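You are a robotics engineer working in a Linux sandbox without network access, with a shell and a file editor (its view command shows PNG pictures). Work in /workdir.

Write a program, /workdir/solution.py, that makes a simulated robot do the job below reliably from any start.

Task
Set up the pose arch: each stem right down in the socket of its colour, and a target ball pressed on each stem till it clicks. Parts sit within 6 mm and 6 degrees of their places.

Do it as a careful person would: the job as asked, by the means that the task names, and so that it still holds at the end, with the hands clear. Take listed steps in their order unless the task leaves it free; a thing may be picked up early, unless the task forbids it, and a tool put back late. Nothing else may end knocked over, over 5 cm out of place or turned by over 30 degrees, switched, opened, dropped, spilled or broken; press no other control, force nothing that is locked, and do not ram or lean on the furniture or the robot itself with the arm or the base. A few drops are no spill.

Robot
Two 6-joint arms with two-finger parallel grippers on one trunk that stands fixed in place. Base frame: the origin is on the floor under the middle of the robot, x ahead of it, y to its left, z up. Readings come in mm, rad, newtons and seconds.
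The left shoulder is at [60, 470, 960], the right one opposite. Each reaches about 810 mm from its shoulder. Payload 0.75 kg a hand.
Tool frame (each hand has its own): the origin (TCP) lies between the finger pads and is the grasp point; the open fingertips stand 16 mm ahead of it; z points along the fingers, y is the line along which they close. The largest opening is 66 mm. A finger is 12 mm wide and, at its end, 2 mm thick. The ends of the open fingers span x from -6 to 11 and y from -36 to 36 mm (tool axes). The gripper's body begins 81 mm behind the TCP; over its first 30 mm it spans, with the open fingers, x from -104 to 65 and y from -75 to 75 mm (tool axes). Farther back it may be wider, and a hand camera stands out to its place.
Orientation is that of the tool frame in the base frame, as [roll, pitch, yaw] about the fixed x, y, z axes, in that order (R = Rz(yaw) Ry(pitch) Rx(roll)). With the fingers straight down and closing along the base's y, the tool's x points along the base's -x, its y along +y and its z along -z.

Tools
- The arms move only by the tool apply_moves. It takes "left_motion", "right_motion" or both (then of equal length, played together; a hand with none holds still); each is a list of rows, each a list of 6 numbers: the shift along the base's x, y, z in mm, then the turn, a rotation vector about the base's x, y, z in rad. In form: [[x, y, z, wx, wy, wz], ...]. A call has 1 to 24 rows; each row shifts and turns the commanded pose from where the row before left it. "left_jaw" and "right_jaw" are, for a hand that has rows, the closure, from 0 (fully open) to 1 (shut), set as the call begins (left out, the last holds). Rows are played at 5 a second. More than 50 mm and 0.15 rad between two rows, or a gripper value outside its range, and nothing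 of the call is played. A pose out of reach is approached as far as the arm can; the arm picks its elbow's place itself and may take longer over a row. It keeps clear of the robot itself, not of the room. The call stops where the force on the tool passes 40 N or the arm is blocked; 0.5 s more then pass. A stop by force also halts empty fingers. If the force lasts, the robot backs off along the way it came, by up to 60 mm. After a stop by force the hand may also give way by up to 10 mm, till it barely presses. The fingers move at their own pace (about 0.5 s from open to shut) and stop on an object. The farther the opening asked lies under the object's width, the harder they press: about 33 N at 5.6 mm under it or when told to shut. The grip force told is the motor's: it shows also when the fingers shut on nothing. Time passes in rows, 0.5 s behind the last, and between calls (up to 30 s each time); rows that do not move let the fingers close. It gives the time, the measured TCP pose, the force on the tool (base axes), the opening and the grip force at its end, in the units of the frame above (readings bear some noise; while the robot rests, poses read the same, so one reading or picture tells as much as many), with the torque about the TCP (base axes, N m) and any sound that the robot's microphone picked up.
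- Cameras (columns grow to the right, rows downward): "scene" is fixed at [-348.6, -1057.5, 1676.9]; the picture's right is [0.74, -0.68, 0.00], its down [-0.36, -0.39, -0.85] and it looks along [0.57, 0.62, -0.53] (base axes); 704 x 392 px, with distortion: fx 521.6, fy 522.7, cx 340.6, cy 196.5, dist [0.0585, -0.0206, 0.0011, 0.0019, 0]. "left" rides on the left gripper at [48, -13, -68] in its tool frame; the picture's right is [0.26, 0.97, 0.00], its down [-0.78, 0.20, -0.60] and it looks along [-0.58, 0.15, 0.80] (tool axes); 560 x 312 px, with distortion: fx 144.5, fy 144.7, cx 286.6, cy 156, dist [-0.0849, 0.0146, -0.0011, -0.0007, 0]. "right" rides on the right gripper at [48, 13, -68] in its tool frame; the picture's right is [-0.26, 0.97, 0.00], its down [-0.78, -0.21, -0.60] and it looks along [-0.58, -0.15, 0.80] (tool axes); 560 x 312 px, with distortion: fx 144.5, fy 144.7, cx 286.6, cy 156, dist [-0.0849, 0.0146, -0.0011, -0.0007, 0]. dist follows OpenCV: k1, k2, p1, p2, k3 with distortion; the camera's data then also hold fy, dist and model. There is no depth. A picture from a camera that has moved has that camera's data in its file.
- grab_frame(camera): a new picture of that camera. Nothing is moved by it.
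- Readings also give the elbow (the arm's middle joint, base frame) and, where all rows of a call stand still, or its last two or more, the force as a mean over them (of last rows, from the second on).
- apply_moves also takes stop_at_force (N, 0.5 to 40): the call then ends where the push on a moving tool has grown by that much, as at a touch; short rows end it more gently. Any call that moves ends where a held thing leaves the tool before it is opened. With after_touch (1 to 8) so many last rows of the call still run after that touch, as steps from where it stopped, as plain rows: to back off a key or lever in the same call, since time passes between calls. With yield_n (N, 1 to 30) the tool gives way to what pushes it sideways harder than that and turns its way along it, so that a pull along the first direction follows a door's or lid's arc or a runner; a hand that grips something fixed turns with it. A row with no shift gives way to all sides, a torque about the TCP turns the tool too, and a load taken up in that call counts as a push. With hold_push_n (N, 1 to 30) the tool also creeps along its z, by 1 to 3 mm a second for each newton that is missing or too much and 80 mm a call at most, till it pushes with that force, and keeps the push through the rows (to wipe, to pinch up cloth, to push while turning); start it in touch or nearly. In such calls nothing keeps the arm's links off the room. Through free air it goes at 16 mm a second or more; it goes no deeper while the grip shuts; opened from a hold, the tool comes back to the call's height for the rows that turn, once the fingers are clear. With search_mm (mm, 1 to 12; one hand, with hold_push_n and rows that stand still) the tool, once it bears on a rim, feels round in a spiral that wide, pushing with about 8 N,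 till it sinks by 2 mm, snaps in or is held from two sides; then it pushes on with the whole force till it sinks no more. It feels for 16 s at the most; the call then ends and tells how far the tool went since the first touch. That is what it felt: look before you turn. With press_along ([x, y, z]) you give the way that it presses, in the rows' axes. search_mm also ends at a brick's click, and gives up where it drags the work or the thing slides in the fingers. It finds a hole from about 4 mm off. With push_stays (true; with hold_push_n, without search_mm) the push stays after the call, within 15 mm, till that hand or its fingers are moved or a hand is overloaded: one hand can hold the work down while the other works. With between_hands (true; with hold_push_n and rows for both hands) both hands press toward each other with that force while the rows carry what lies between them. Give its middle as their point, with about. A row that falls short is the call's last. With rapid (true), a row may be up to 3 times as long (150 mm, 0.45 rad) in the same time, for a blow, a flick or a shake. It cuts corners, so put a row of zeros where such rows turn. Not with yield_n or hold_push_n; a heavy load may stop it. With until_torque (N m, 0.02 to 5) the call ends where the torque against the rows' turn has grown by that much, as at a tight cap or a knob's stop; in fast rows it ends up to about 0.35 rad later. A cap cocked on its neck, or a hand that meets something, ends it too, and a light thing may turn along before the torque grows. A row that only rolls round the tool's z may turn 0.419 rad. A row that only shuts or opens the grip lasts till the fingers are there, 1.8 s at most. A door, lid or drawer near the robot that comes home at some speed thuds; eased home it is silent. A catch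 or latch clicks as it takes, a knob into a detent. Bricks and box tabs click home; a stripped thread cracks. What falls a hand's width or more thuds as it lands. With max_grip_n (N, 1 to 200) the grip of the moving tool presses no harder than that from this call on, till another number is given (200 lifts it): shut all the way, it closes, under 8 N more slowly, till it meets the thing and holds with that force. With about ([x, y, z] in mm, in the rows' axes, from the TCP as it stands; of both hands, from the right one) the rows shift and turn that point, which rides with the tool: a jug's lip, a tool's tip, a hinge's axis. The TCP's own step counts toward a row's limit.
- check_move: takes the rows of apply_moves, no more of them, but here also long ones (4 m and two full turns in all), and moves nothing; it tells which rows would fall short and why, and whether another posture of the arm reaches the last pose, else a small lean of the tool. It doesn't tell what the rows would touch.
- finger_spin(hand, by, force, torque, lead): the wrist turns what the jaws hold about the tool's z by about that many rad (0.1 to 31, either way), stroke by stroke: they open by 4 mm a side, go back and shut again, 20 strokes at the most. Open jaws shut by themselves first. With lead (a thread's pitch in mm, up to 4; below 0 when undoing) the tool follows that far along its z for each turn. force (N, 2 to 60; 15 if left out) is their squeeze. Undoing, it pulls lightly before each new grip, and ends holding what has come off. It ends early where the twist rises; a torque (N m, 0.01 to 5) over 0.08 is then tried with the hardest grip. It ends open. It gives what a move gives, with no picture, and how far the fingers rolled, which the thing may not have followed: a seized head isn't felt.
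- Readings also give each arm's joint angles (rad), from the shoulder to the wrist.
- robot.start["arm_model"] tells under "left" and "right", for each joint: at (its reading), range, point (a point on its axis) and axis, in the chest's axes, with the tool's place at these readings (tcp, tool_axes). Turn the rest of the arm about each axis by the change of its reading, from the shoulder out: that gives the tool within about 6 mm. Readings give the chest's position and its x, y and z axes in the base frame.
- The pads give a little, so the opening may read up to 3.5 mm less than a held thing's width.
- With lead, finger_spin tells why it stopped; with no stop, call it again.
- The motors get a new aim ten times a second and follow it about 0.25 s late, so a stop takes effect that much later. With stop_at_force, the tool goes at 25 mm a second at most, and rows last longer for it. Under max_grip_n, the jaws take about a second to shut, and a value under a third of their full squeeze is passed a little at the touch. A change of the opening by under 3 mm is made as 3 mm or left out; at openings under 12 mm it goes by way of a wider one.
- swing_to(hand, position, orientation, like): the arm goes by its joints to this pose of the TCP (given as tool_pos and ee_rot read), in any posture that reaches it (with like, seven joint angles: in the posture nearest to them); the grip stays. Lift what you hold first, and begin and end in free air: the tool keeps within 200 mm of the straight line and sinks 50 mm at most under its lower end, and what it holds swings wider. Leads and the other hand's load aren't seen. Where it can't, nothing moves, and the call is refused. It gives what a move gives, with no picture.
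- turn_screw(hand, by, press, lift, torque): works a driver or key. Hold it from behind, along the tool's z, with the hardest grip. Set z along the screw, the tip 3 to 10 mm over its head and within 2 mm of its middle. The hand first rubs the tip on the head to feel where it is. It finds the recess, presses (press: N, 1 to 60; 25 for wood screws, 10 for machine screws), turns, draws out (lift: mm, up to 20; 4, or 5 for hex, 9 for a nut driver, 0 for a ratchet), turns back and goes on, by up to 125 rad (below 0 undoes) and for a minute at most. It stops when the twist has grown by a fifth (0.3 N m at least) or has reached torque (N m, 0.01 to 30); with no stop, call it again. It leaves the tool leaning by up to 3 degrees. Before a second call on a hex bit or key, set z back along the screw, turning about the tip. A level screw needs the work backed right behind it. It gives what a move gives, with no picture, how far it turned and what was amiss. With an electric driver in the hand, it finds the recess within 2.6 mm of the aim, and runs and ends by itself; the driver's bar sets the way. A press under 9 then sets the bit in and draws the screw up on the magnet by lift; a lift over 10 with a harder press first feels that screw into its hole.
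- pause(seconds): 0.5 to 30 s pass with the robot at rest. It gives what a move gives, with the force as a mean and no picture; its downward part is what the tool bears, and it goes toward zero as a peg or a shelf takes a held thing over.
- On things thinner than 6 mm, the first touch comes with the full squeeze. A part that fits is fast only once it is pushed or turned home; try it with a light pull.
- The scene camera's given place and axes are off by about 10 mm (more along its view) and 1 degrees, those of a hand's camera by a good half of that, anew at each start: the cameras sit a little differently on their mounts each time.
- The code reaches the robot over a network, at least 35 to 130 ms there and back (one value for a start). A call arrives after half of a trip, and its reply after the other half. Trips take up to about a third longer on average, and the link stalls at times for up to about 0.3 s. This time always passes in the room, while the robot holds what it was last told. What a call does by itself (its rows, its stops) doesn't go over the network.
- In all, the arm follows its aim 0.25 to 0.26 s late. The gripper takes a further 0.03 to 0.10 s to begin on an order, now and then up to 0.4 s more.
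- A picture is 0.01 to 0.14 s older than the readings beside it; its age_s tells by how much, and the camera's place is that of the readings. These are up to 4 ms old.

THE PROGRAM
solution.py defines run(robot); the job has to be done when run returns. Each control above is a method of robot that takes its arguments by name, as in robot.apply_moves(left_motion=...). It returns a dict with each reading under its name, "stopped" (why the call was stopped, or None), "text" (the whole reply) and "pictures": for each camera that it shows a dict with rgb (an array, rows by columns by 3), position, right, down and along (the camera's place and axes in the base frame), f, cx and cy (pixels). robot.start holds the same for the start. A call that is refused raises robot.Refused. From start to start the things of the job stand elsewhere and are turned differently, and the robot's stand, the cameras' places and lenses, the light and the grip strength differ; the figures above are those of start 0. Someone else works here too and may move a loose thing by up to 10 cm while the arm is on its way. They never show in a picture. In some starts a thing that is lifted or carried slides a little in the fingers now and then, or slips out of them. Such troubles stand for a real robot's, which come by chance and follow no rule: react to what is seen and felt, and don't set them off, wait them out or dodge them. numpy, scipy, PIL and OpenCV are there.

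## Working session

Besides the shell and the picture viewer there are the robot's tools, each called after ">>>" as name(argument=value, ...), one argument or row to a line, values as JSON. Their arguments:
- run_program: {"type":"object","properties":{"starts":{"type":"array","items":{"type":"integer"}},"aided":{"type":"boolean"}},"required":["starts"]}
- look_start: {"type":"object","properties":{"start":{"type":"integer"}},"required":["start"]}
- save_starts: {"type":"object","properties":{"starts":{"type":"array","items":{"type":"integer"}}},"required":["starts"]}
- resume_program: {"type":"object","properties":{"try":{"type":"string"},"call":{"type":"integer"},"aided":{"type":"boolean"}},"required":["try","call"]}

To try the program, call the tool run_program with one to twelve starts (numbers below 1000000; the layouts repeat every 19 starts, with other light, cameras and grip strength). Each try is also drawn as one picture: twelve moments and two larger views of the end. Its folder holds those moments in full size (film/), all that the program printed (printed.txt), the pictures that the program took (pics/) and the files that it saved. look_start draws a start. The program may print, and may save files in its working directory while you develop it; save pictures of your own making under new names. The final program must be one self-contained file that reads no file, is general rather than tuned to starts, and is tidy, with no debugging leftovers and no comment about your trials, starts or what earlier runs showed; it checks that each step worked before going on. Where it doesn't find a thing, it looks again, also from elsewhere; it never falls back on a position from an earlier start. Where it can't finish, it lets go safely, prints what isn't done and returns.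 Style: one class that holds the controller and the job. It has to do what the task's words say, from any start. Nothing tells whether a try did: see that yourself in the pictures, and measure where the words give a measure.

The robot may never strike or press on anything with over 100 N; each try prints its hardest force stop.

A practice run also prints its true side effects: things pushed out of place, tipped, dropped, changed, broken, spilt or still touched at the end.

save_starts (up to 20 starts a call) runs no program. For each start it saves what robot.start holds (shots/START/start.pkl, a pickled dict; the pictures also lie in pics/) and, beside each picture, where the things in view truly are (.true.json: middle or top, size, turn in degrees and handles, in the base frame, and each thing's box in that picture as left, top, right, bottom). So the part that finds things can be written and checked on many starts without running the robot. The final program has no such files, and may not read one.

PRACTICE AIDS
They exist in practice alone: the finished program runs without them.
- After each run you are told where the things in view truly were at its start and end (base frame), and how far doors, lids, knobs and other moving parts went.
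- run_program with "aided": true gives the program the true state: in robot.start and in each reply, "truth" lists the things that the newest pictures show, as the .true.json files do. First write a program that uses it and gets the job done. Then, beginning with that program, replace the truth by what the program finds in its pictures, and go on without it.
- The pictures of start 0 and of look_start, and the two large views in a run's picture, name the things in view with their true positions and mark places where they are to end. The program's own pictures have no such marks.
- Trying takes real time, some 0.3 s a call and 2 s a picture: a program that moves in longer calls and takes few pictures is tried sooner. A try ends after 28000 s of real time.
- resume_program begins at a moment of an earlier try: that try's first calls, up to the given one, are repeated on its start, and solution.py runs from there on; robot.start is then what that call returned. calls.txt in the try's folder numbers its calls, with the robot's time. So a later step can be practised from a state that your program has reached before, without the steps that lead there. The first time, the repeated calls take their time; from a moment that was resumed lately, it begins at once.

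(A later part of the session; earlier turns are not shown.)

```bash
cd /workdir; wc -l src/*.py; cat src/e_work.py
```

```text
   266 src/a_geo.py
   112 src/b2_ball.py
   249 src/b_vis.py
   450 src/c_arm.py
    75 src/d_parts.py
   173 src/e_find.py
   119 src/e_plan.py
   272 src/e_work.py
    20 src/z_dev.py
    48 src/z_fault.py
     4 src/z_final.py
    15 src/z_t1.py
    37 src/z_t2.py
    15 src/z_t3.py
    21 src/z_t4.py
    25 src/z_t5.py
    32 src/z_t6.py
    22 src/z_t7.py
    22 src/z_t8.py
    19 src/z_t9.py
  1996 total

    # --- handling parts

    def check_grip(self, views):
        """Sees how the load lies between the pads, in pictures that its hand has taken."""
        hand = views[0].hand
        arm = self.arms[hand]
        if not self.holds_well(hand):
            raise Setback("the %s has slipped between the pads" % arm.load.name)
        fingers = [Record(solids=finger_solids(self.width(hand))[::2], pose=np.eye(4))]
        sights = [(Record(**{**vars(view), "pose": self.mount(hand)}), fingers) for view in views]
        found = (held_stem(sights, arm.load, arm.grip) if arm.load.colour else
                 held_ball(sights, arm.load, arm.grip, -self.tool(hand)[2, :3]))
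        print("  grip %.2f" % found.share, to_step(shift(-PAD_X, 0, -8) @ found.pose @ inv(arm.grip) @ shift(PAD_X, 0, 8)) * S6, "SLID" * int(norm(to_step(inv(arm.grip) @ found.pose) * (1, 1, 1, 30, 30, 0)) > 3))  # DBG
        if found.share > 0.35:
            arm.grip = found.pose

    def take(self, part, hand, grip, stops):
        """Picks a part up, after a last look at it."""
        print("take", part.name, hand, to_step(grip) * S6, stops[0], self.calls)  # DBG
        self.jaws(hand, part.opening)
        self.travel(hand, stops[1])
        views, planned = [self.look(hand)], self.links(hand, stops[0]).tool
        if part.state != "racked":
            views += self.look_from_sides(hand, self.tool(hand))
        pose = self.locate(views, part)
        if pose is None:
            self.lose(part)
        else:
            part.pose = self.rested(part, pose)
        if self.notice_balls(views[0]) or pose is None:
            raise Setback("things near the %s aren't where they were" % part.name)
        tool = nearest_spin(part, pose, planned @ grip) @ inv(grip)
        change = to_step(inv(planned) @ tool)
        print("  change", change * S6)  # DBG
        if norm(change[:3]) > 7 or norm(change[3:]) > 0.15:
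            raise Setback("the %s lies otherwise than planned for" % part.name)
        self.move(hand, tool @ shift(z=5 - self.BACK))
        for short in (14, 3):
            self.move(hand, tool @ shift(z=-short))
        if not self.bears(hand):
            self.move(hand, tool, within=1.2)
        grip = inv(self.tool(hand)) @ tool @ grip
        self.jaws(hand, 0)
        print("  width", self.width(hand), self.reading[hand + "_grip_force"])  # DBG
        if abs(self.width(hand) - part.thickness) > 2:
            self.jaws(hand, part.opening)
            self.move(hand, tool @ shift(z=-self.BACK))
            self.lose(part)
            raise Setback("the grip on the %s failed" % part.name)
        up, arm = way_out(part), self.arms[hand]
        arm.load, arm.grip, part.state = part, centred(part, grip), "held"
        self.move(hand, shift(*up * self.RAISE) @ tool)
        self.check_grip([self.look(hand)])

    def release(self, hand, state):
        """Takes the push off, lets the load go and draws the hand back."""
        self.jaws(hand, 0)
        arm, tool = self.arms[hand], self.tool(hand)
        part, arm.load = arm.load, None
        part.pose, part.state = tool @ arm.grip, state
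        self.jaws(hand, part.opening)
        self.move(hand, tool @ shift(z=-self.BACK))

    def lay_down(self, hand, goal):
        """Lays the load on the table, where a hand can best take it again to fit it."""
        arm = self.arms[hand]
        part, stops = arm.load, self.plan_laying(hand, goal)
        pose = self.links(hand, stops[0]).tool @ arm.grip
        print("lay", part.name, hand, to_step(inv(self.arch.pose) @ pose @ inv(part.lying)) * S6, self.calls)  # DBG
        self.travel(hand, stops[3])
        view = self.look(hand)
        if self.holds_well(hand):
            self.check_grip([view])
        if self.notice_balls(view) or angle(self.carried(hand)[:3, 2], pose[:3, 2]) > 8:
            raise Setback("the %s can't be laid down as planned" % part.name)
        self.bring(hand, shift(z=12) @ pose)
        self.bring(hand, pose, within=1.2, mm=3)
        self.release(hand, "loose" if part.colour else "glimpsed")

    def take_aim(self, hand, goal):
        """Measures the load and what it goes onto, from several sides. Gives the load's pose when it is home."""
        arm, views = self.arms[hand], [self.look(hand)]

        def seat():
            found = match(self.sights(views, goal.holder), goal.holder, goal.mouth, goal.doubt)
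            print("  aim", found.met.sum(), found.seen.sum(), to_step(inv(goal.mouth) @ found.pose @ inv(goal.holder.pose) @ goal.mouth) * S6)  # DBG
            if found.share < 0.3 and len(views) > 1:
                raise Setback("the %s place isn't plain to see" % goal.colour)
            return nearest_spin(arm.load, found.pose @ inv(goal.holder.pose) @ goal.pose, self.carried(hand))

        views += self.look_from_sides(hand, seat() @ shift(z=goal.depth + 22) @ inv(arm.grip))
        self.check_grip(views[1:] or views)
        above = seat() @ shift(z=goal.depth + 9)
        self.bring(hand, above @ shift(z=10))
        self.bring(hand, above)
        views.append(self.look(hand))
        return seat()

    def push(self, hand, seat, goal):
        """Feeds the load along the seat's axis till it is stuck: gently at first, with force once it has entered.

        Gives its place in the seat's frame after each step.
        """
        places, snaps = [(inv(seat) @ self.carried(hand))[:3, 3]], self.snaps
        step, force = 2.5, 0
        for _ in range(24):
            try:
                path = self.line(hand, seat @ shift(z=places[-1][2] - step) @ inv(self.arms[hand].grip), 2)
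                self.follow(hand, path, -force * seat[:3, 2])
            except Setback as setback:
                print(setback)
                return places + [(inv(seat) @ self.carried(hand))[:3, 3]]
            places.append((inv(seat) @ self.carried(hand))[:3, 3])
            print("   push", step, force, places[-1], (seat[:3, 2] @ self.reading[hand + "_contact_force"]).round(1))  # DBG
            entered, stuck = places[-1][2] < goal.entered, places[-2][2] - places[-1][2] < 0.9
            longest = 4.5 if places[-1][2] < goal.depth + 2 else 6.5  # above the rim, only friction holds it back
            if self.snaps > snaps or stuck and (force >= goal.force if entered else step >= longest):
                break
            step, force = (np.clip(places[-1][2], 3, 10), force + 4 * stuck) if entered else (step + 2 if stuck else 2.5, 0)
        return places

    def feel_in(self, hand, seat, goal, doubt, home):
        """Touches down wherever the hole is likeliest till the load slips in, and tells if it then went home."""
        spots = lattice(np.arange(-9, 9.1, 0.25), np.arange(-9, 9.1, 0.25), 0)[:, :, 0]
        # A camera tells least along its line of sight.
        eye = carry(inv(seat) @ self.tool(hand), self.mount(hand)[:3, 3]) - (0, 0, (inv(seat) @ goal.mouth)[2, 3])
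        sight = unit(eye * (1, 1, 0))
        along, across = spots @ sight, spots @ np.cross(sight, UP)
        chance = sum(share / (long * wide) * np.exp(-0.5 * (((along + 0.5) / long) ** 2 + (across / wide) ** 2) / doubt ** 2)
                     for share, long, wide in ((0.8, 1.3, 0.5), (0.2, 2.5, 1.0)))
        hover, drift = goal.depth + 5, np.zeros(3)
        for touch in range(12):
            spot = spots.reshape(-1, 3)[np.argmax(gaussian_filter(chance, 3))]
            aim = seat @ shift(*spot - drift)
            self.bring(hand, aim @ shift(z=hover), within=1.0)
            places = self.push(hand, aim, goal)
            height = places[-1][2]
            landed = spot - drift + next(place for place in places if place[2] < max(height, goal.depth - 1.5) + 0.5) * (1, 1, 0)
            print("  PECK", goal.colour, hand, "ball" if goal.force > 20 else "stem", touch, "in" if home(height) else "miss", "spot %.2f %.2f at %.2f %.2f z %.2f" % (*[p @ w for p in (spot, landed) for w in (sight, np.cross(sight, UP))], height), "slope %.2f" % (eye[2] / (eye @ sight)), self.calls)  # DBG
            if home(height):
                return True
            if height < goal.entered:
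                self.jaws(hand, 0)
            hover, drift = max(height, goal.depth - 1) + 3.5, drift + np.clip(landed - spot, -2, 2) / (1.5 + touch)
            self.bring(hand, aim @ shift(*places[-1][:2], hover), mm=5)
            if not self.arms[hand].synced:
                break
            chance *= 1 - 0.85 / (1 + np.exp((norm(spots - landed, axis=2) - goal.play) / 0.2))
            if touch == 0:  # An error along the line of sight shows in the height of the rim, too.
                chance *= 0.1 + np.exp(-0.5 * (height - goal.depth - along * eye[2] / (eye @ sight)) ** 2)
        self.bring(hand, seat @ shift(z=goal.depth + 20))
        return False

    def insert(self, hand, goal, doubt):
        """Puts the held stem right down into its socket, and sees that it is there."""
        stem, seat = self.arms[hand].load, self.take_aim(hand, goal)
        if self.feel_in(hand, seat, goal, doubt, lambda height: height < goal.depth / 2):
            self.release(hand, "loose")
            found = match(self.sights([self.look(hand)], stem), placed(stem, seat), seat, spread((0.5, 0.5, 6), 1))
            print("  seated", found.met, found.seen, to_step(inv(seat) @ found.pose) * S6)  # DBG
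            self.settle(stem, nearest_spin(stem, goal.pose, seat) @ inv(seat) @ found.pose)
            if found.share < 0.4:
                self.lose(stem)

    def press(self, hand, goal, doubt):
        """Presses the held ball onto its stem till it clicks, and sees that it stays there."""
        ball, seat, snaps = self.arms[hand].load, self.take_aim(hand, goal), self.snaps
        if self.feel_in(hand, seat, goal, doubt, lambda height: self.snaps > snaps):
            self.release(hand, "fitted")
            self.lose(ball)
            crowned = new_stem(goal.colour, crowned=True)
            crowned.pose, crowned.state = goal.holder.pose, "seated"
            found = match(self.sights([self.look(hand)], goal.holder), crowned, goal.mouth, goal.doubt)
            print("  crowned", found.met, found.seen, to_step(inv(goal.mouth) @ found.pose @ inv(goal.holder.pose) @ goal.mouth) * S6)  # DBG
            if found.met[1:].sum() >= 0.3 * found.seen[1:].sum():
                self.stems[goal.colour] = crowned

    # --- the order of work

    def fetch(self, goal, parts):
        """Takes one of these parts, if possible one that can be fitted at once. Tells if a hand could get at any."""
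        parts = sorted(parts, key=lambda part: norm(part.pose[:3, 3] - goal.pose[:3, 3]))
        for planner, part in product((self.plan_fitting, self.plan_relay), parts):
            plan = planner(part, goal)
            if plan is not None:
                self.take(part, *plan)
                return True
        for part in parts:
            print("no hand can take the", part.name, "as it seems to lie")
            part.state = "glimpsed" if part.state == "loose" else part.state
        return False

    def loaded_hand(self):
        """The hand that holds a part, if any; a part that has slipped out is noted as lost."""
        for hand, arm in self.arms.items():
            if arm.load is not None:
                if self.width(hand) > 3:
                    return hand
                part, arm.load = arm.load, None
                part.pose = self.carried(hand)
                self.lose(part)
        return None

    def install(self, goal, find_parts, fit_load, done):
        """Fetches and fits one part, trying again after a setback. A part that won't go in is taken anew."""
        tries = 2
        for turns_left in range(22, 0, -1):
            try:
                hand = self.loaded_hand()
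                if hand is None:
                    tries, parts = 0, [] if done() or turns_left < 5 else find_parts()
                    if done() or not self.fetch(goal, parts):
                        return
                    continue
                part, grip = self.arms[hand].load, self.arms[hand].grip
                ready = part.name == goal.takes and self.holds_well(hand) and in_view(part, grip)
                stops = self.first_clear(self.fitting(hand, part, grip[None], goal), 0, 0)
                if ready and stops is not None and tries < 2 and turns_left > 3:
                    tries += 1
                    self.travel(hand, stops[3])
                    fit_load(hand, goal, 1.6 ** (tries - 1))
                else:
                    self.lay_down(hand, goal)
            except TROUBLES as setback:
                print(setback)

    def seat_stem(self, colour):
        stem = self.stems[colour]

        def parts():
            if stem.state == "glimpsed":
                self.lose(stem)
            if stem.state == "lost":
                self.find_stem(stem)
            return [stem] * (stem.state != "lost")

        self.install(self.socket(colour), parts, self.insert, lambda: stem.state == "seated")

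    def crown_stem(self, colour):
        def parts():
            self.find_balls()
            return [ball for ball in self.balls if ball.state == "loose"]

        if self.stems[colour].state == "seated":
            self.install(self.pin(colour), parts, self.press, lambda: self.stems[colour].crowned)

    def undone(self):
        return (["the %s isn't in its socket" % stem.name for stem in self.stems.values() if stem.state != "seated"] +
                ["the %s has no ball" % stem.name for stem in self.stems.values() if not stem.crowned])

    def run(self):
        try:
            self.survey()
            self.report()  # DBG
            for _ in range(3):
                for colour in ("green", "yellow", "red", "purple", "blue") * 2:
                    self.seat_stem(colour)
                for colour in ("green", "blue", "yellow", "purple", "red"):
                    self.crown_stem(colour)
                for colour in HUES:
                    if self.stems[colour].state == "seated":
                        with suppress(*TROUBLES):
                            self.inspect(self.stems[colour])
                if not self.undone():
                    break
        except TROUBLES as setback:
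            print(setback)
        for hand in SIDES:
            with suppress(Setback):
                self.go(hand, self.home(hand))
        print("Not done: " + "; ".join(self.undone()) if self.undone() else "The pose arch is set up.")
```

```bash
cd /workdir; cat src/b2_ball.py; cat /tmp/r25.py
```

```text
def limb(view, centres, radii, count=24):
    """Rings of points round the lines of sight to these centres, indexed by centre, radius and direction."""
    sight = unit(centres - view.pose[:3, 3])
    sideways = unit(np.cross(sight, view.pose[:3, 1]))
    around = np.arange(count)[:, None] * 2 * np.pi / count
    ways = np.cos(around) * sideways[:, None] + np.sin(around) * np.cross(sight, sideways)[:, None]
    return centres[:, None, None] + np.array(radii)[:, None, None] * ways[:, None]


def roundness(view, centres):
    """How much each centre looks like that of a ball: 1 for a pale disc of its size on a plain ground."""
    pixels = project(view, limb(view, centres, BALL_RADIUS * np.array([0.35, 0.75, 1.3])))
    pale = sample(view.colours["pale"], pixels)
    return ((pale[:, :2].min(1) - pale[:, 2]) * in_frame(view, pixels[:, 2], 0)).mean(1)


def ball_candidates(view, table, blockers):
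    """The places on the table where a picture shows something like a ball, each with its roundness."""
    places = lattice(range(200, 800, 3), range(-700, 600, 3), table + 17)[:, :, 0]
    pixels = project(view, places)
    likely = (in_frame(view, pixels) & (norm(places - view.pose[:3, 3], axis=2) < 420)
              & (sample(view.colours["pale"], pixels) > 0.6))
    merit = np.zeros(likely.shape)
    merit[likely] = roundness(view, places[likely])
    peaks = (merit == maximum_filter(merit, 11)) & (merit > 0.3)
    clear = ~hidden(view, places[peaks], blockers)
    return list(zip(places[peaks][clear], merit[peaks][clear]))


def locate_sphere(views, centre, doubt):
    """The centre, within about doubt (mm along the base's axes), that best lays a ball on the pale discs."""
    mean, width, random = centre, np.array(doubt, float), np.random.default_rng(0)
    for _ in range(9):
        centres = mean + width * random.normal(size=(150, 3))
        merit = -0.01 * (((centres - centre) / doubt) ** 2).sum(1)
        for view in views:
            pixel = norm(centre - view.pose[:3, 3]) / view.focal[0]
            pixels = project(view, limb(view, centres, BALL_RADIUS + 1.3 * np.array([-pixel, pixel]), 48))
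            pale = sample(view.colours["pale"], pixels)
            merit += ((pale[:, 0] - pale[:, 1]) * in_frame(view, pixels[:, 1], 0)).mean(1)
        best = centres[np.argsort(-merit)[:15]]
        mean, width = best[:8].mean(0), 0.3 * width + best.std(0)
    return mean


def collar_evidence(view, centre, ways):
    """How much a picture shows a collar that points each of these ways from a ball's centre.

    The shiny collar is striped along its axis, and the stripes end where it does.
    """
    eye = view.pose[:3, 3] - centre
    facing = unit(eye - (ways @ eye)[:, None] * ways)
    across, along = np.linspace(-10, 10, 21), np.arange(13, COLLAR_END + 4.1)
    section = (across[:, None] * np.cross(ways, facing)[:, None]
               + np.sqrt(np.maximum(COLLAR_RADIUS ** 2 - across ** 2, 0))[:, None] * facing[:, None])
    points = section[:, :, None] + along[:, None] * ways[:, None, None]
    pixels = project(view, centre + points)
    off_limb = norm(np.cross(unit(points - eye), eye), axis=-1) - BALL_RADIUS
    in_front = (off_limb < -1.5) & (points @ eye > 0)
    free = ((off_limb > 1.5) | in_front) & in_frame(view, pixels) & (sample(view.unmasked, pixels) > 0.5)
    grey = np.sqrt(np.maximum(sample(cv2.GaussianBlur(view.grey, (0, 0), 0.6), pixels), 0.01))
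    stripes = np.diff(grey, axis=1) * free[:, 1:] * free[:, :-1]
    side, beyond = (np.abs(stripes[..., part].sum(2)).sum(1) for part in (along < COLLAR_END, along > COLLAR_END + 1))
    steps = np.abs(grey[..., 2:] - grey[..., :-2]) * free[..., 2:] * free[..., :-2]
    end = steps[:, np.abs(across) < COLLAR_RADIUS][..., along[1:-1] == COLLAR_END].sum((1, 2))
    cost = (free * (4 + 20 * in_front * sample(view.colours["pale"], pixels))).mean((1, 2))
    return (side - beyond) * norm(np.cross(ways, unit(eye)), axis=1) + 2 * end - cost


def mask_out(view, things):
    """A map that is 1 where none of these things, which are close to the camera, is in the picture."""
    mask = np.ones(view.grey.shape, np.float32)
    for thing in things:
        for body in thing.solids:
            pixels = project(view, carry(thing.pose, body.corners))
            cv2.fillConvexPoly(mask, cv2.convexHull(np.clip(pixels, -2000, 2000).round().astype(np.int32)), 0)
    return cv2.erode(mask, np.ones((5, 5)))


def likeliest(ways, evidence):
    """The mean of the ways round the best one."""
    near = angle(ways, ways[np.argmax(evidence)]) < 20
    return unit((near * np.exp(evidence - evidence.max())) @ ways)


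def held_stem(sights, stem, grip):
    """The grip that pictures (with poses in the tool's frame) show for a stem that may have slid and turned."""
    pivot = pointing((PAD_X, 0, 9), grip[:3, 2] * (1, 0, 1))
    near, far = (match(sights, placed(stem, grip), pivot, spread((0.2, 0.2, mm), (0.4, degrees, 0.5)))
                 for mm, degrees in ((5, 4), (8, 15)))
    return far if far.count > 1.15 * near.count + 4 * len(sights) else near


def held_ball(sights, ball, grip, down):
    """The same for a ball. Its distance can't be seen well, so a slide is taken to have gone downward."""
    def best(slides, turns, skews):
        fits = []
        for slide, degrees, skew in product(slides, turns, skews):
            centre = grip[:3, 3] + slide
            pivot = pointing(centre, (centre - sights[0][0].pose[:3, 3]) * (1, 0, 1))
            start = pivot @ turn("y", degrees) @ turn("z", skew) @ inv(pivot) @ shift(*slide) @ grip
            fits.append(fit(sights, placed(ball, start), pivot, spread((2, 0.2, 0.15), (0.8, 0.6, 0.8)), (4, 3, 2)))
            fits[-1].count *= 1 - 0.002 * abs(degrees) - 0.01 * abs(skew)
        return max(fits, key=lambda found: found.count)

    stayed = best(np.outer((0, -1.5, 1.5), (0.86, 0, 0.5)), [0], (0, -6, 6))
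    if stayed.share > 0.7:
        return stayed
    slid = best(np.outer((0, 4, 7, 10), unit(down * (1, 0, 1))), (0, 12, -12, 25, -25, 40, -40), [0])
    return slid if slid.count > 1.5 * stayed.count + 5 * len(sights) else stayed
import sys; sys.path.insert(0,'/workdir/dev')
from lib import *
EP=pickle.load(open('/tmp/ep.pkl','rb'))
def truth(d,r=40):
    tool=d['pose']@inv(d['mount'])
    T=sorted([t for t in d['truth'] if 'ball' in t['name'] and norm(np.array(t['centre'])-tool[:3,3])<r],key=lambda t:norm(np.array(t['centre'])-tool[:3,3]))
    return (tool,T[0]) if T else (tool,None)
if __name__=='__main__':
  D=[]
  for k,e in enumerate(EP):
    tb,t0=truth(e['before'],75); d=e['views'][0]; tool,t1=truth(d)
    if t0 is None or t1 is None or d['by'][0]!='take': continue
    G=d['grip']; last=e['views'][min(4,len(e['views'])-1)]; tl,t2=truth(last)
    est0=angle((tool@G)[:3,2],UP); est2=angle((tl@last['grip'])[:3,2],UP); est2g=angle((tl@G)[:3,2],UP)
    D.append((t1['tilt']-t0['tilt'],t1['centre'][2]-t0['centre'][2]))
    if abs(t1['tilt']-t0['tilt'])>=6 or t2 and abs(t2['tilt']-est2)>6:
        print(k,e['run'][:12],d['hand'][0],d['call'],'tilt',t0['tilt'],t1['tilt'],'est %.0f'%est0,'rise',t1['centre'][2]-t0['centre'][2],'| later',last['by'][0][:6],t2 and t2['tilt'],'est %.0f'%est2,'slant %.0f depth %.1f'%(angle(-G[:3,2],UP),G[2,3]), 'w',d['width'],last['width'])
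  D=np.array(D); print(len(D),np.percentile(D,[5,25,50,75,95],axis=0))
```

```bash
cd /workdir; cat src/c_arm.py
```

```text
# -------------------------------------------------------------------------------- the job

class PoseArchJob:
    """Drives both arms and sets up the arch."""

    BACK, RAISE = 45.0, 46.0  # how far a hand stands back from a part, and how far it lifts it

    def __init__(self, robot):
        self.robot, self.reading = robot, robot.start
        self.arms = {}
        for hand in SIDES:
            picture, camera = robot.start["pictures"][hand], np.eye(4)
            camera[:3, :3] = Rotation.from_matrix(np.c_[picture["right"], picture["down"], picture["along"]]).as_matrix()
            camera[:3, 3] = picture["position"]
            self.arms[hand] = Record(aim=self.read_pose(hand), offsets=np.zeros(6), bias=np.zeros((2, 6)),
                                     mount=inv(self.read_pose(hand)) @ camera, mount_step=np.zeros(6),
                                     cast=colour_cast([picture]), synced=False, load=None, grip=None)
        self.table = TABLE
        self.arch = Record(solids=arch_solids(), pose=None)
        self.rack = Record(solids=rack_solids(), pose=None)
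        self.platform = Record(solids=[solid(box((-400, 190), 1600, (0, 835)))], pose=np.eye(4))
        self.plate = Record(solids=[solid(np.vstack([PLATE_TOP, PLATE_TOP * (1, 1, 0)]), "plain")], pose=None)
        self.leaflet = Record(solids=[solid(np.vstack([box((-10, 210), 440, (0,)), box((130, 210), 440, (275,))]))], pose=None)
        self.stems = {colour: new_stem(colour) for colour in STEM_LENGTH}
        self.balls = []
        self.sightings = []
        self.snaps = self.balls_gone = 0
        self.last_seen = None
        self.random = np.random.default_rng(0)

    # --- the state of the arms

    def read_pose(self, hand):
        pose = shift(*self.reading[hand + "_tool_pos"])
        pose[:3, :3] = Rotation.from_euler("xyz", self.reading[hand + "_ee_rot"]).as_matrix()
        return pose

    def joints(self, hand):
        signs = (-1, 1, 1, -1, 1, -1) if hand == "left" else 1
        return nearest_posture(hand, self.read_pose(hand), np.delete(self.reading[hand + "_joint angles"], 2) * signs)

    def links(self, hand, q):
        return links(hand, q + self.arms[hand].offsets)

    def postures(self, hand, poses):
        return postures(hand, poses) - self.arms[hand].offsets

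    def tool(self, hand):
        """Where the tool truly is."""
        return self.links(hand, self.joints(hand)).tool

    def width(self, hand):
        return self.reading[hand + "_width"]

    def holds_well(self, hand):
        return abs(self.width(hand) - self.arms[hand].load.thickness) < 3

    def bears(self, hand):
        """Whether the hand rests on something; friction alone doesn't read as this much force upward."""
        return self.reading[hand + "_contact_force"][2] > 9

    def carried(self, hand):
        """The pose of the hand's load."""
        return self.tool(hand) @ self.arms[hand].grip

    def obstacles(self, skip=()):
        things = [self.platform, self.arch, self.rack, self.plate, self.leaflet, *self.stems.values(), *self.balls]
        held = [arm.load for arm in self.arms.values()]
        return [thing for thing in things if thing.pose is not None and not among(thing, [*skip, *held])]

    def room(self, hand, q, width, skip=(), table=True):
        """The clearance of the arm and its load in each posture, from everything but the skipped things."""
        arm, load = self.links(hand, q), self.arms[hand].load
        points, needs = hand_points(width)
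        if load is not None and not among(load, skip):
            points = np.vstack([points, carry(self.arms[hand].grip, load.hull)])
            needs = np.r_[needs, np.zeros(len(load.hull))]
        behind = carry(arm.tool, [0, 0, -130] * np.ones((1, 3)))[:, 0]
        limbs = np.r_[np.linspace(arm.points[:, 2], arm.points[:, 3], 8), np.linspace(arm.points[:, 3], behind, 3)]
        points = np.concatenate([carry(arm.tool, points), limbs.swapaxes(0, 1)], 1)
        free = points[..., 2].ravel() - self.table + (0 if table else 10)
        for thing in self.obstacles(skip):
            local = carry(inv(thing.pose), points.reshape(-1, 3))
            for body in thing.solids:
                free = np.minimum(free, distances(local, body, 80))
        return (free.reshape(len(q), -1) - np.r_[needs, np.full(len(limbs), 50)]).min(1)

    # --- moving

    def order(self, side, aim, control, **arguments):
        """Calls a control that takes the commanded pose of this side's hand to the aim."""
        arm = self.arms[side]
        try:
            self.reading = control(**arguments)
        except self.robot.Refused as refusal:
            raise Setback("the %s arm refused: %s" % (side, refusal))
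        self.snaps += any(line.startswith("heard") and ("snap" in line or "click" in line)
                          for line in self.reading["text"].splitlines())
        arm.aim = aim
        if self.reading["stopped"]:  # The commanded pose is then known only roughly, till the next swing.
            arm.aim, arm.synced = self.read_pose(side), False
            raise Setback("the %s arm %s" % (side, self.reading["stopped"]))

    def play(self, hand, aims, **options):
        """Sends commanded poses, one a row."""
        arm = self.arms[hand]
        for first in range(0, len(aims), 24):
            poses = np.concatenate([[arm.aim], aims[first:first + 24]])
            rows = np.c_[np.diff(poses[:, :3, 3], axis=0), to_step(poses[1:] @ inv(poses[:-1]))[:, 3:]]
            self.order(hand, poses[-1], self.robot.apply_moves, **{hand + "_motion": rows.tolist()}, **options)

    def lead(self, hand, q, ways):
        """How far the command has to be ahead of joints that go these ways (1, -1, or 0 to stay)."""
        load, (back, forth) = weight(hand, q), self.arms[hand].bias
        return (ways * (JOINT_PLAY + JOINT_PLAY_LOADED * np.abs(load) + (forth - back) / 2)
                - JOINT_SAG * load + (forth + back) / 2)

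    def follow(self, hand, path, force=None):
        """Takes the joints through these postures, one a row, making up for their sag and friction.

        With a force (a vector, N) the command also leads by what it takes to push so at the pads.
        """
        start, path = self.joints(hand), np.array([*path, path[-1]])
        ways, way, last = [], np.zeros(6), start
        for q in path:
            moves = np.abs(q - last) * JOINT_LEVER > 0.2
            way, last = np.where(moves, np.sign(q - last), way), np.where(moves, q, last)
            ways.append(way)
        command = path + self.lead(hand, path, np.array(ways))
        if force is not None:
            arm = self.links(hand, path)
            levers = np.cross(arm.axes, carry(arm.tool, [[PAD_X, 0, 9]]) - arm.points) / 1000
            command += np.clip(levers @ force / JOINT_STIFFNESS, -JOINT_LEAD, JOINT_LEAD)
        self.play(hand, self.in_rows(hand, links(hand, np.clip(command, JOINT_MIN + 0.01, JOINT_MAX - 0.01)).tool))
        q = self.joints(hand)
        if force is None and self.arms[hand].synced and not self.bears(hand) and np.abs(q - path[-1]).max() < 0.04:
            for row, direction in enumerate((-1, 1)):
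                moved = (way == direction) & ((q - start) * direction > 0.002)
                self.arms[hand].bias[row] += moved * (path[-1] - q) * (0.5, 0.5, 0.3, 0.2, 0.2, 0.2)

    def in_rows(self, hand, aims):
        """The same aims, with more in between wherever one row would be too long."""
        rows = [self.arms[hand].aim]
        for aim in aims:
            last = rows[-1]
            step = to_step(inv(last) @ aim)
            count = int(max(norm(step[:3]) / 49, norm(step[3:]) / 0.148)) + 1
            rows += [last @ from_step(step * k / count) for k in range(1, count)] + [aim]
        return np.array(rows[1:])

    def between(self, hand, start, end, mm=35.0):
        """Postures from start to end by the joints, slow at both ends."""
        tools = self.links(hand, np.linspace(start, end, 9)).tool
        steps = to_step(inv(tools[:-1]) @ tools[1:])
        count = 8 * max(norm(steps[:, :3], axis=1).max() / mm, norm(steps[:, 3:], axis=1).max() / 0.12)
        pace = np.ones(int(max(count, np.abs(end - start).max() / 0.16)) + 2)
        pace[[0, -1]] = 0.4
        return start + np.outer(np.cumsum(pace) / pace.sum(), end - start)

    def safety(self, hand, stops):
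        """How clear a way through these postures is: 12 or more is ample, under 0 is too tight."""
        path = np.vstack([stops[0]] + [self.between(hand, a, b, 15) for a, b in zip(stops, stops[1:])])
        room = self.room(hand, path, self.width(hand))
        gone = np.r_[0, np.cumsum(np.abs(np.diff(path, axis=0)) @ JOINT_LEVER)]
        wanted = np.minimum(22, np.minimum(room[0] + 0.1 * gone, room[-1] + 0.1 * (gone[-1] - gone)) - 2)
        margin, least = 12 + (room - wanted).min(), min(room[0], room[-1], 6) - 1
        return margin if margin >= 12 else min(margin, 11 * (room.min() - least))

    def route(self, hand, goal):
        """The postures of a way to the goal that keeps clear of everything known."""
        start, shoulder = self.joints(hand), np.array([0, 1, 0, 0, 0, 0])
        detours = [[start - up * shoulder] * (up > 0) + [goal - down * shoulder] * (down > 0)
                   for up, down in sorted(product((0, 0.15, 0.3, 0.55), repeat=2), key=sum)]
        detours += [[start - 0.3 * shoulder, self.home(hand), goal - 0.3 * shoulder]]
        best, safety = None, -np.inf
        for detour in detours:
            found = self.safety(hand, [start, *detour, goal])
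            if found >= 12:
                return [*detour, goal]
            if found > safety:
                best, safety = detour, found
        if safety < 4:  # Bend the best of these ways at random.
            best = np.array([start, *best, goal])
            for _ in range(200):
                bent = best + self.random.normal(0, 0.2, best.shape) * self.random.integers(0, 2, (len(best), 1))
                bent = np.clip(bent, JOINT_MIN + (0.1, 0.1, 0.45, 0.1, 0.1, 0.1), JOINT_MAX - 0.1)
                found = self.safety(hand, [start, *bent, goal])
                if found > safety:
                    best, safety = bent, found
                if safety > 8:
                    break
        if safety < 0:
            raise Setback("the %s arm has no clear way" % hand)
        return [*best, goal]

    def swing(self, hand, q):
        """Goes by the joints, which alone can take the wrist through its straight position."""
        pose = links(hand, q + self.lead(hand, q[None], 0)[0]).tool
        signs = (-1, 1, 1, -1, 1, -1) if hand == "left" else 1
        self.order(hand, pose, self.robot.swing_to, hand=hand, position=pose[:3, 3].tolist(),
                   orientation=Rotation.from_matrix(pose[:3, :3]).as_euler("xyz").tolist(),
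                   like=np.insert(q * signs, 2, 0).tolist())
        self.arms[hand].synced = True

    def travel(self, hand, goal):
        """Moves to a posture through free air, after getting the other arm out of the way."""
        other = "left" if hand == "right" else "right"
        if np.abs(self.joints(other) - self.home(other)).max() > 0.15:
            self.go(other, self.home(other))
        self.go(hand, goal)

    def go(self, hand, goal):
        stops = [self.joints(hand), *self.route(hand, goal)]
        path = np.vstack([self.between(hand, a, b) for a, b in zip(stops, stops[1:])])
        straight = np.abs(path[:, 4]) < 0.18
        for stretch in np.split(np.arange(len(path)), np.flatnonzero(np.diff(straight)) + 1):
            if straight[stretch[0]]:
                for row in [*stretch[3::4], min(stretch[-1] + 1, len(path) - 1)]:
                    self.swing(hand, path[row])
            else:
                self.follow(hand, path[stretch])
        try:  # Rows that fall short near the trunk shift the commanded pose untold; a swing sets it anew.
            self.swing(hand, goal)
        except Setback:
            if not self.arms[hand].synced or np.abs(self.joints(hand) - goal).max() > 0.15:
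                raise

    def home(self, hand):
        return postures(hand, shift(340, 520 * SIDES[hand], 1040) @ DOWN)[0]

    def line(self, hand, pose, mm=12.0):
        """The postures on a straight line from here to a true pose of the tool."""
        here, q, path = self.tool(hand), self.joints(hand), []
        step = to_step(inv(here) @ pose)
        count = int(max(norm(step[:3]) / mm, norm(step[3:]) / 0.08)) + 1
        for k in range(1, count + 1):
            both = self.postures(hand, here @ from_step(step * k / count))
            nearer = both[np.argmin(np.abs(both - q).sum(1))]
            if ease(nearer) < -0.12 or min(*nearer - JOINT_MIN, *JOINT_MAX - nearer) < 0 or np.abs(nearer - q).max() > 0.6:
                raise Setback("the %s arm can't follow the line" % hand)
            q = nearer
            path.append(q)
        return path

    def move(self, hand, pose, within=None, mm=12.0):
        """Moves the tool in a straight line; with within (mm), corrects it till it is that close or touches down."""
        self.follow(hand, self.line(hand, pose, mm))
        for attempt in range(8 if within else 0):
            error = to_step(inv(self.tool(hand)) @ pose)
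            if norm(error[:3]) + 30 * norm(error[3:]) < within * (1 + 0.15 * attempt) or self.bears(hand):
                break
            self.follow(hand, self.line(hand, pose))

    def bring(self, hand, pose, **how):
        """Moves the load in a straight line to a pose."""
        self.move(hand, pose @ inv(self.arms[hand].grip), **how)

    def jaws(self, hand, width):
        """Opens or shuts the fingers with the arm at rest."""
        q = self.joints(hand)[None]
        rest = links(hand, q + self.lead(hand, q, 0)).tool
        self.play(hand, self.in_rows(hand, np.repeat(rest, 4, 0)), **{hand + "_jaw": 1 - width / WIDEST})

    # --- looking

    def look(self, hand):
        picture = self.robot.grab_frame(camera=hand)["pictures"][hand]
        view = develop(picture, self.tool(hand) @ self.mount(hand), self.arms[hand].cast)
        view.hand, view.joints, view.width, view.picture = hand, self.joints(hand), self.width(hand), picture
        view.unmasked = mask_out(view, [Record(solids=finger_solids(view.width), pose=self.tool(hand))])
        return view

    def look_from_sides(self, hand, tool):
        """Pictures from either side of a pose of the tool, as far out as there is room."""
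        views = []
        for side in (1, -1):
            for sideways in (32, 18):
                try:
                    path = self.line(hand, tool @ shift(y=side * sideways))
                except Setback:
                    continue
                if self.room(hand, np.array(path), self.width(hand)).min() > 4:
                    self.follow(hand, path)
                    views.append(self.look(hand))
                    break
        return views

    def mount(self, hand):
        return from_step(self.arms[hand].mount_step) @ self.arms[hand].mount

    def blockers(self, view, skip=()):
        """All that may hide something from this camera."""
        arm, tool = self.arms[view.hand], view.pose @ inv(self.mount(view.hand))
        things = [Record(solids=finger_solids(view.width), pose=tool)]
        if arm.load is not None and not among(arm.load, skip):
            things.append(placed(arm.load, tool @ arm.grip))
        return things + self.obstacles(skip)

    def sights(self, views, *skip):
        return [(view, self.blockers(view, skip)) for view in views]

    def viewpoint(self, hand, point, distance, toward=(0, 0, -1), spin=None):
        """A clear posture whose camera has the point above the fingertips, looking about this way."""
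        ahead = self.mount(hand)[:3, 3] + distance * unit(np.array([-0.12, 0, 1]))
        turns = np.array([turn("z", heading) @ turn("y", -tilt) @ turn("z", roll - heading) @ DOWN
                          for heading in range(0, 360, 20) for tilt in (0, 15, 30, 45, 60, 75) for roll in range(0, 360, 30)])
        tools = shift(*point) @ turns @ shift(*-ahead)
        q = self.postures(hand, tools)
        merit = (np.minimum(ease(q), 0.2) - np.radians(angle(tools[:, :3, 2], np.array(toward, float)))[:, None]
                 - 0.15 * np.abs(q - self.joints(hand)).sum(2))
        if spin is not None:
            merit -= np.radians(angle(tools[:, :3, 0], np.array(spin, float)))[:, None]
        q = q[ease(q) > 0][np.argsort(-merit[ease(q) > 0])]
        for first in range(0, min(len(q), 300), 20):
            clear = self.room(hand, q[first:first + 20], self.width(hand)) > 22
            if clear.any():
                return q[first + np.argmax(clear)]
        return None

    # --- calibration

    def calibrate_mount(self, hand, views):
        """Finds how the camera sits on the hand from the outline of the open fingers; tells if that worked."""
        arm = self.arms[hand]
        images = [view.picture["rgb"] / np.percentile(view.picture["rgb"], 80) for view in views]
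        arm.cast = colour_cast([view.picture for view in views])
        view = develop({**views[0].picture, "rgb": 75 * (np.max(images, 0) + np.mean(images, 0))}, arm.mount, arm.cast)
        fingers, tips, fits = Record(solids=finger_solids(views[0].width), pose=np.eye(4)), shift(z=5), []
        for depth in (0, -12, 12):
            start = search([(view, [])], placed(fingers, shift(-0.5 * depth, 0, depth)), tips, spread(6, 0.3))
            fits.append(fit([(view, [])], placed(fingers, shift(*start[:3, 3])), tips, spread(5, 0.25)))
        best = max(fits, key=lambda found: found.share)
        if best.share > 0.7:
            arm.mount = inv(best.pose) @ arm.mount
        return best.share > 0.7

    def dressed(self, fixture):
        """A fixture together with the stems that are taken to stand in it."""
        if fixture is not self.rack:
            return fixture
        extra = [solid(carry(rack_cup(colour), body.corners), body.look)
                 for colour, stem in self.stems.items() if stem.state == "racked" for body in stem.solids]
        return Record(solids=fixture.solids + extra, pose=fixture.pose)

    def sight(self, view, fixture, doubt, starts=None):
        """Fits a fixture to a picture and keeps the result for the calibration."""
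        model = self.dressed(fixture)
        racked = [stem for stem in self.stems.values() if stem.state == "racked"] * (fixture is self.rack)
        fits = [match(self.sights([view], fixture, *racked), placed(model, pose), view.pose, doubt)
                for pose in ([fixture.pose] if starts is None else starts)]
        best = max(fits, key=lambda found: found.share, default=None)
        if best is None or best.share < 0.5 or best.count < 50:
            return None
        covariance = inv(best.information + np.diag(spread(30, 10) ** -2.0)) + np.diag(spread(0.7, 0.2) ** 2)
        self.sightings.append(Record(hand=view.hand, joints=view.joints, fixture=fixture, seen=inv(view.pose) @ best.pose,
                                     weights=np.linalg.cholesky(inv(covariance)).T))
        if fixture.pose is None:
            fixture.pose = best.pose
        return best

    def adjust(self):
        """Finds the joint offsets, camera mounts and fixture poses that explain all sightings best."""
        fixtures = [fixture for fixture in (self.arch, self.rack, self.plate) if fixture.pose is not None]
        doubt = np.r_[np.tile(np.r_[np.radians([1, 1, 1, 3, 3, 3]), spread(0.3, 0.4)], 2), 5]

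        def unpack(x):
            for k, arm in enumerate(self.arms.values()):
                arm.offsets, arm.mount_step = x[12 * k:12 * k + 6], x[12 * k + 6:12 * k + 12]
            self.table = TABLE + x[24]
            for fixture, (px, py, yaw) in zip(fixtures, x[25:].reshape(-1, 3)):
                fixture.pose = shift(px, py, self.table) @ turn("z", yaw)

        def errors(x):
            unpack(x)
            parts = [x[:25] / doubt]
            for hand in SIDES:
                these = [s for s in self.sightings if s.hand == hand]
                if these:
                    cameras = self.links(hand, np.array([s.joints for s in these])).tool @ self.mount(hand)
                    steps = to_step(inv(cameras) @ [s.fixture.pose for s in these] @ inv([s.seen for s in these]))
                    parts.append((np.array([s.weights for s in these]) @ steps[..., None]).ravel())
            return np.concatenate(parts)

        start = np.concatenate([*(np.r_[arm.offsets, arm.mount_step] for arm in self.arms.values()), [self.table - TABLE],
                                *([*f.pose[:2, 3], np.degrees(to_step(f.pose)[5])] for f in fixtures)])
        scale = np.r_[doubt, np.ones(3 * len(fixtures))]
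        unpack(least_squares(errors, start, loss="soft_l1", f_scale=2, x_scale=scale, max_nfev=20).x)
        for colour, stem in self.stems.items():
            if stem.state == "racked" and self.rack.pose is not None:
                stem.pose = self.rack.pose @ rack_cup(colour)

    def refresh(self, view):
        """Develops an earlier picture again, with the calibration as it now is."""
        pose = self.links(view.hand, view.joints).tool @ self.mount(view.hand)
        vars(view).update(vars(develop(view.picture, pose, self.arms[view.hand].cast)))
        return view

    def find_leaflet(self, views):
        poses = np.array([self.arch.pose @ shift(x, y) @ turn("z", yaw) for x in range(70, 240, 10)
                          for y in range(-200, 201, 15) for yaw in range(-28, 29, 4)])
        self.leaflet.pose = best_placement(views, poses, LEAFLET_FACE, lambda view: view.colours["pale"])[0]
        print("leaflet", to_step(inv(self.arch.pose) @ self.leaflet.pose) * S6)  # DBG

    def find_plate(self, view):
        poses = np.array([self.arch.pose @ shift(x, y) @ turn("z", yaw) for x in range(-200, -79, 5)
                          for y in range(-360, -199, 5) for yaw in (-8, -4, 0, 4, 8)])
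        pose, merit = best_placement([view], poses, PLATE_TOP, lambda view: -view.grey)
        if merit > 0.22:
            self.sight(view, self.plate, spread(4, 1.5), [pose])
        print("plate", to_step(inv(self.arch.pose) @ pose) * S6, merit)  # DBG

    def get_bearings(self, hand):
        """Looks from one group of stations after another till the hand has seen the fixtures. Gives the pictures."""
        side, views = SIDES[hand], []
        for stations in STATIONS:
            for x, y, z, tilt, yaw in stations:
                self.travel(hand, postures(hand, shift(x, side * y, z) @ turn("z", side * yaw) @ turn("y", -tilt) @ DOWN)[0])
                views.append(self.look(hand))
            if self.calibrate_mount(hand, views):
                for view, fixture in product(views[-len(stations):], (self.arch, self.rack)):
                    self.sight(self.refresh(view), fixture, spread(8, 2.5), fixture_candidates(view, self.dressed(fixture)))
            if self.arch.pose is not None and self.rack.pose is not None and sum(s.hand == hand for s in self.sightings) > 1:
                self.adjust()
                return views
        raise Setback("the %s camera doesn't show the arch and the rack" % hand)

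    def survey(self):
        """Finds what stands on the table, and calibrates both arms on the things that are screwed down."""
        for hand in SIDES:
            self.go(hand, self.home(hand))
        views = []
        for hand, side in SIDES.items():
            views += self.get_bearings(hand)
            if self.leaflet.pose is None:
                self.find_leaflet([self.refresh(view) for view in views])
            for toward, spin in (((1, -side, -1.2), (0, 0, -1)), ((1, 0.3 * side, -1), (0, 0, -1)), ((0.3, -side, -1.5), (-1, 0, 0))):
                posture = self.viewpoint(hand, carry(self.arch.pose, [0, 50 * side, 60]), 230, toward, spin)
                if posture is not None:
                    self.travel(hand, posture)
                    views.append(self.look(hand))
                    for fixture in (self.arch, self.rack):
                        self.sight(views[-1], fixture, spread(4, 1.5))
                    self.adjust()
        self.find_leaflet([self.refresh(view) for view in views])
        self.last_seen = carry(self.arch.pose, [-100, -250, 0])
        for view in self.sweep(self.last_seen, 6):
            self.find_plate(view)
            self.adjust()
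            self.notice_balls(self.refresh(view))
```

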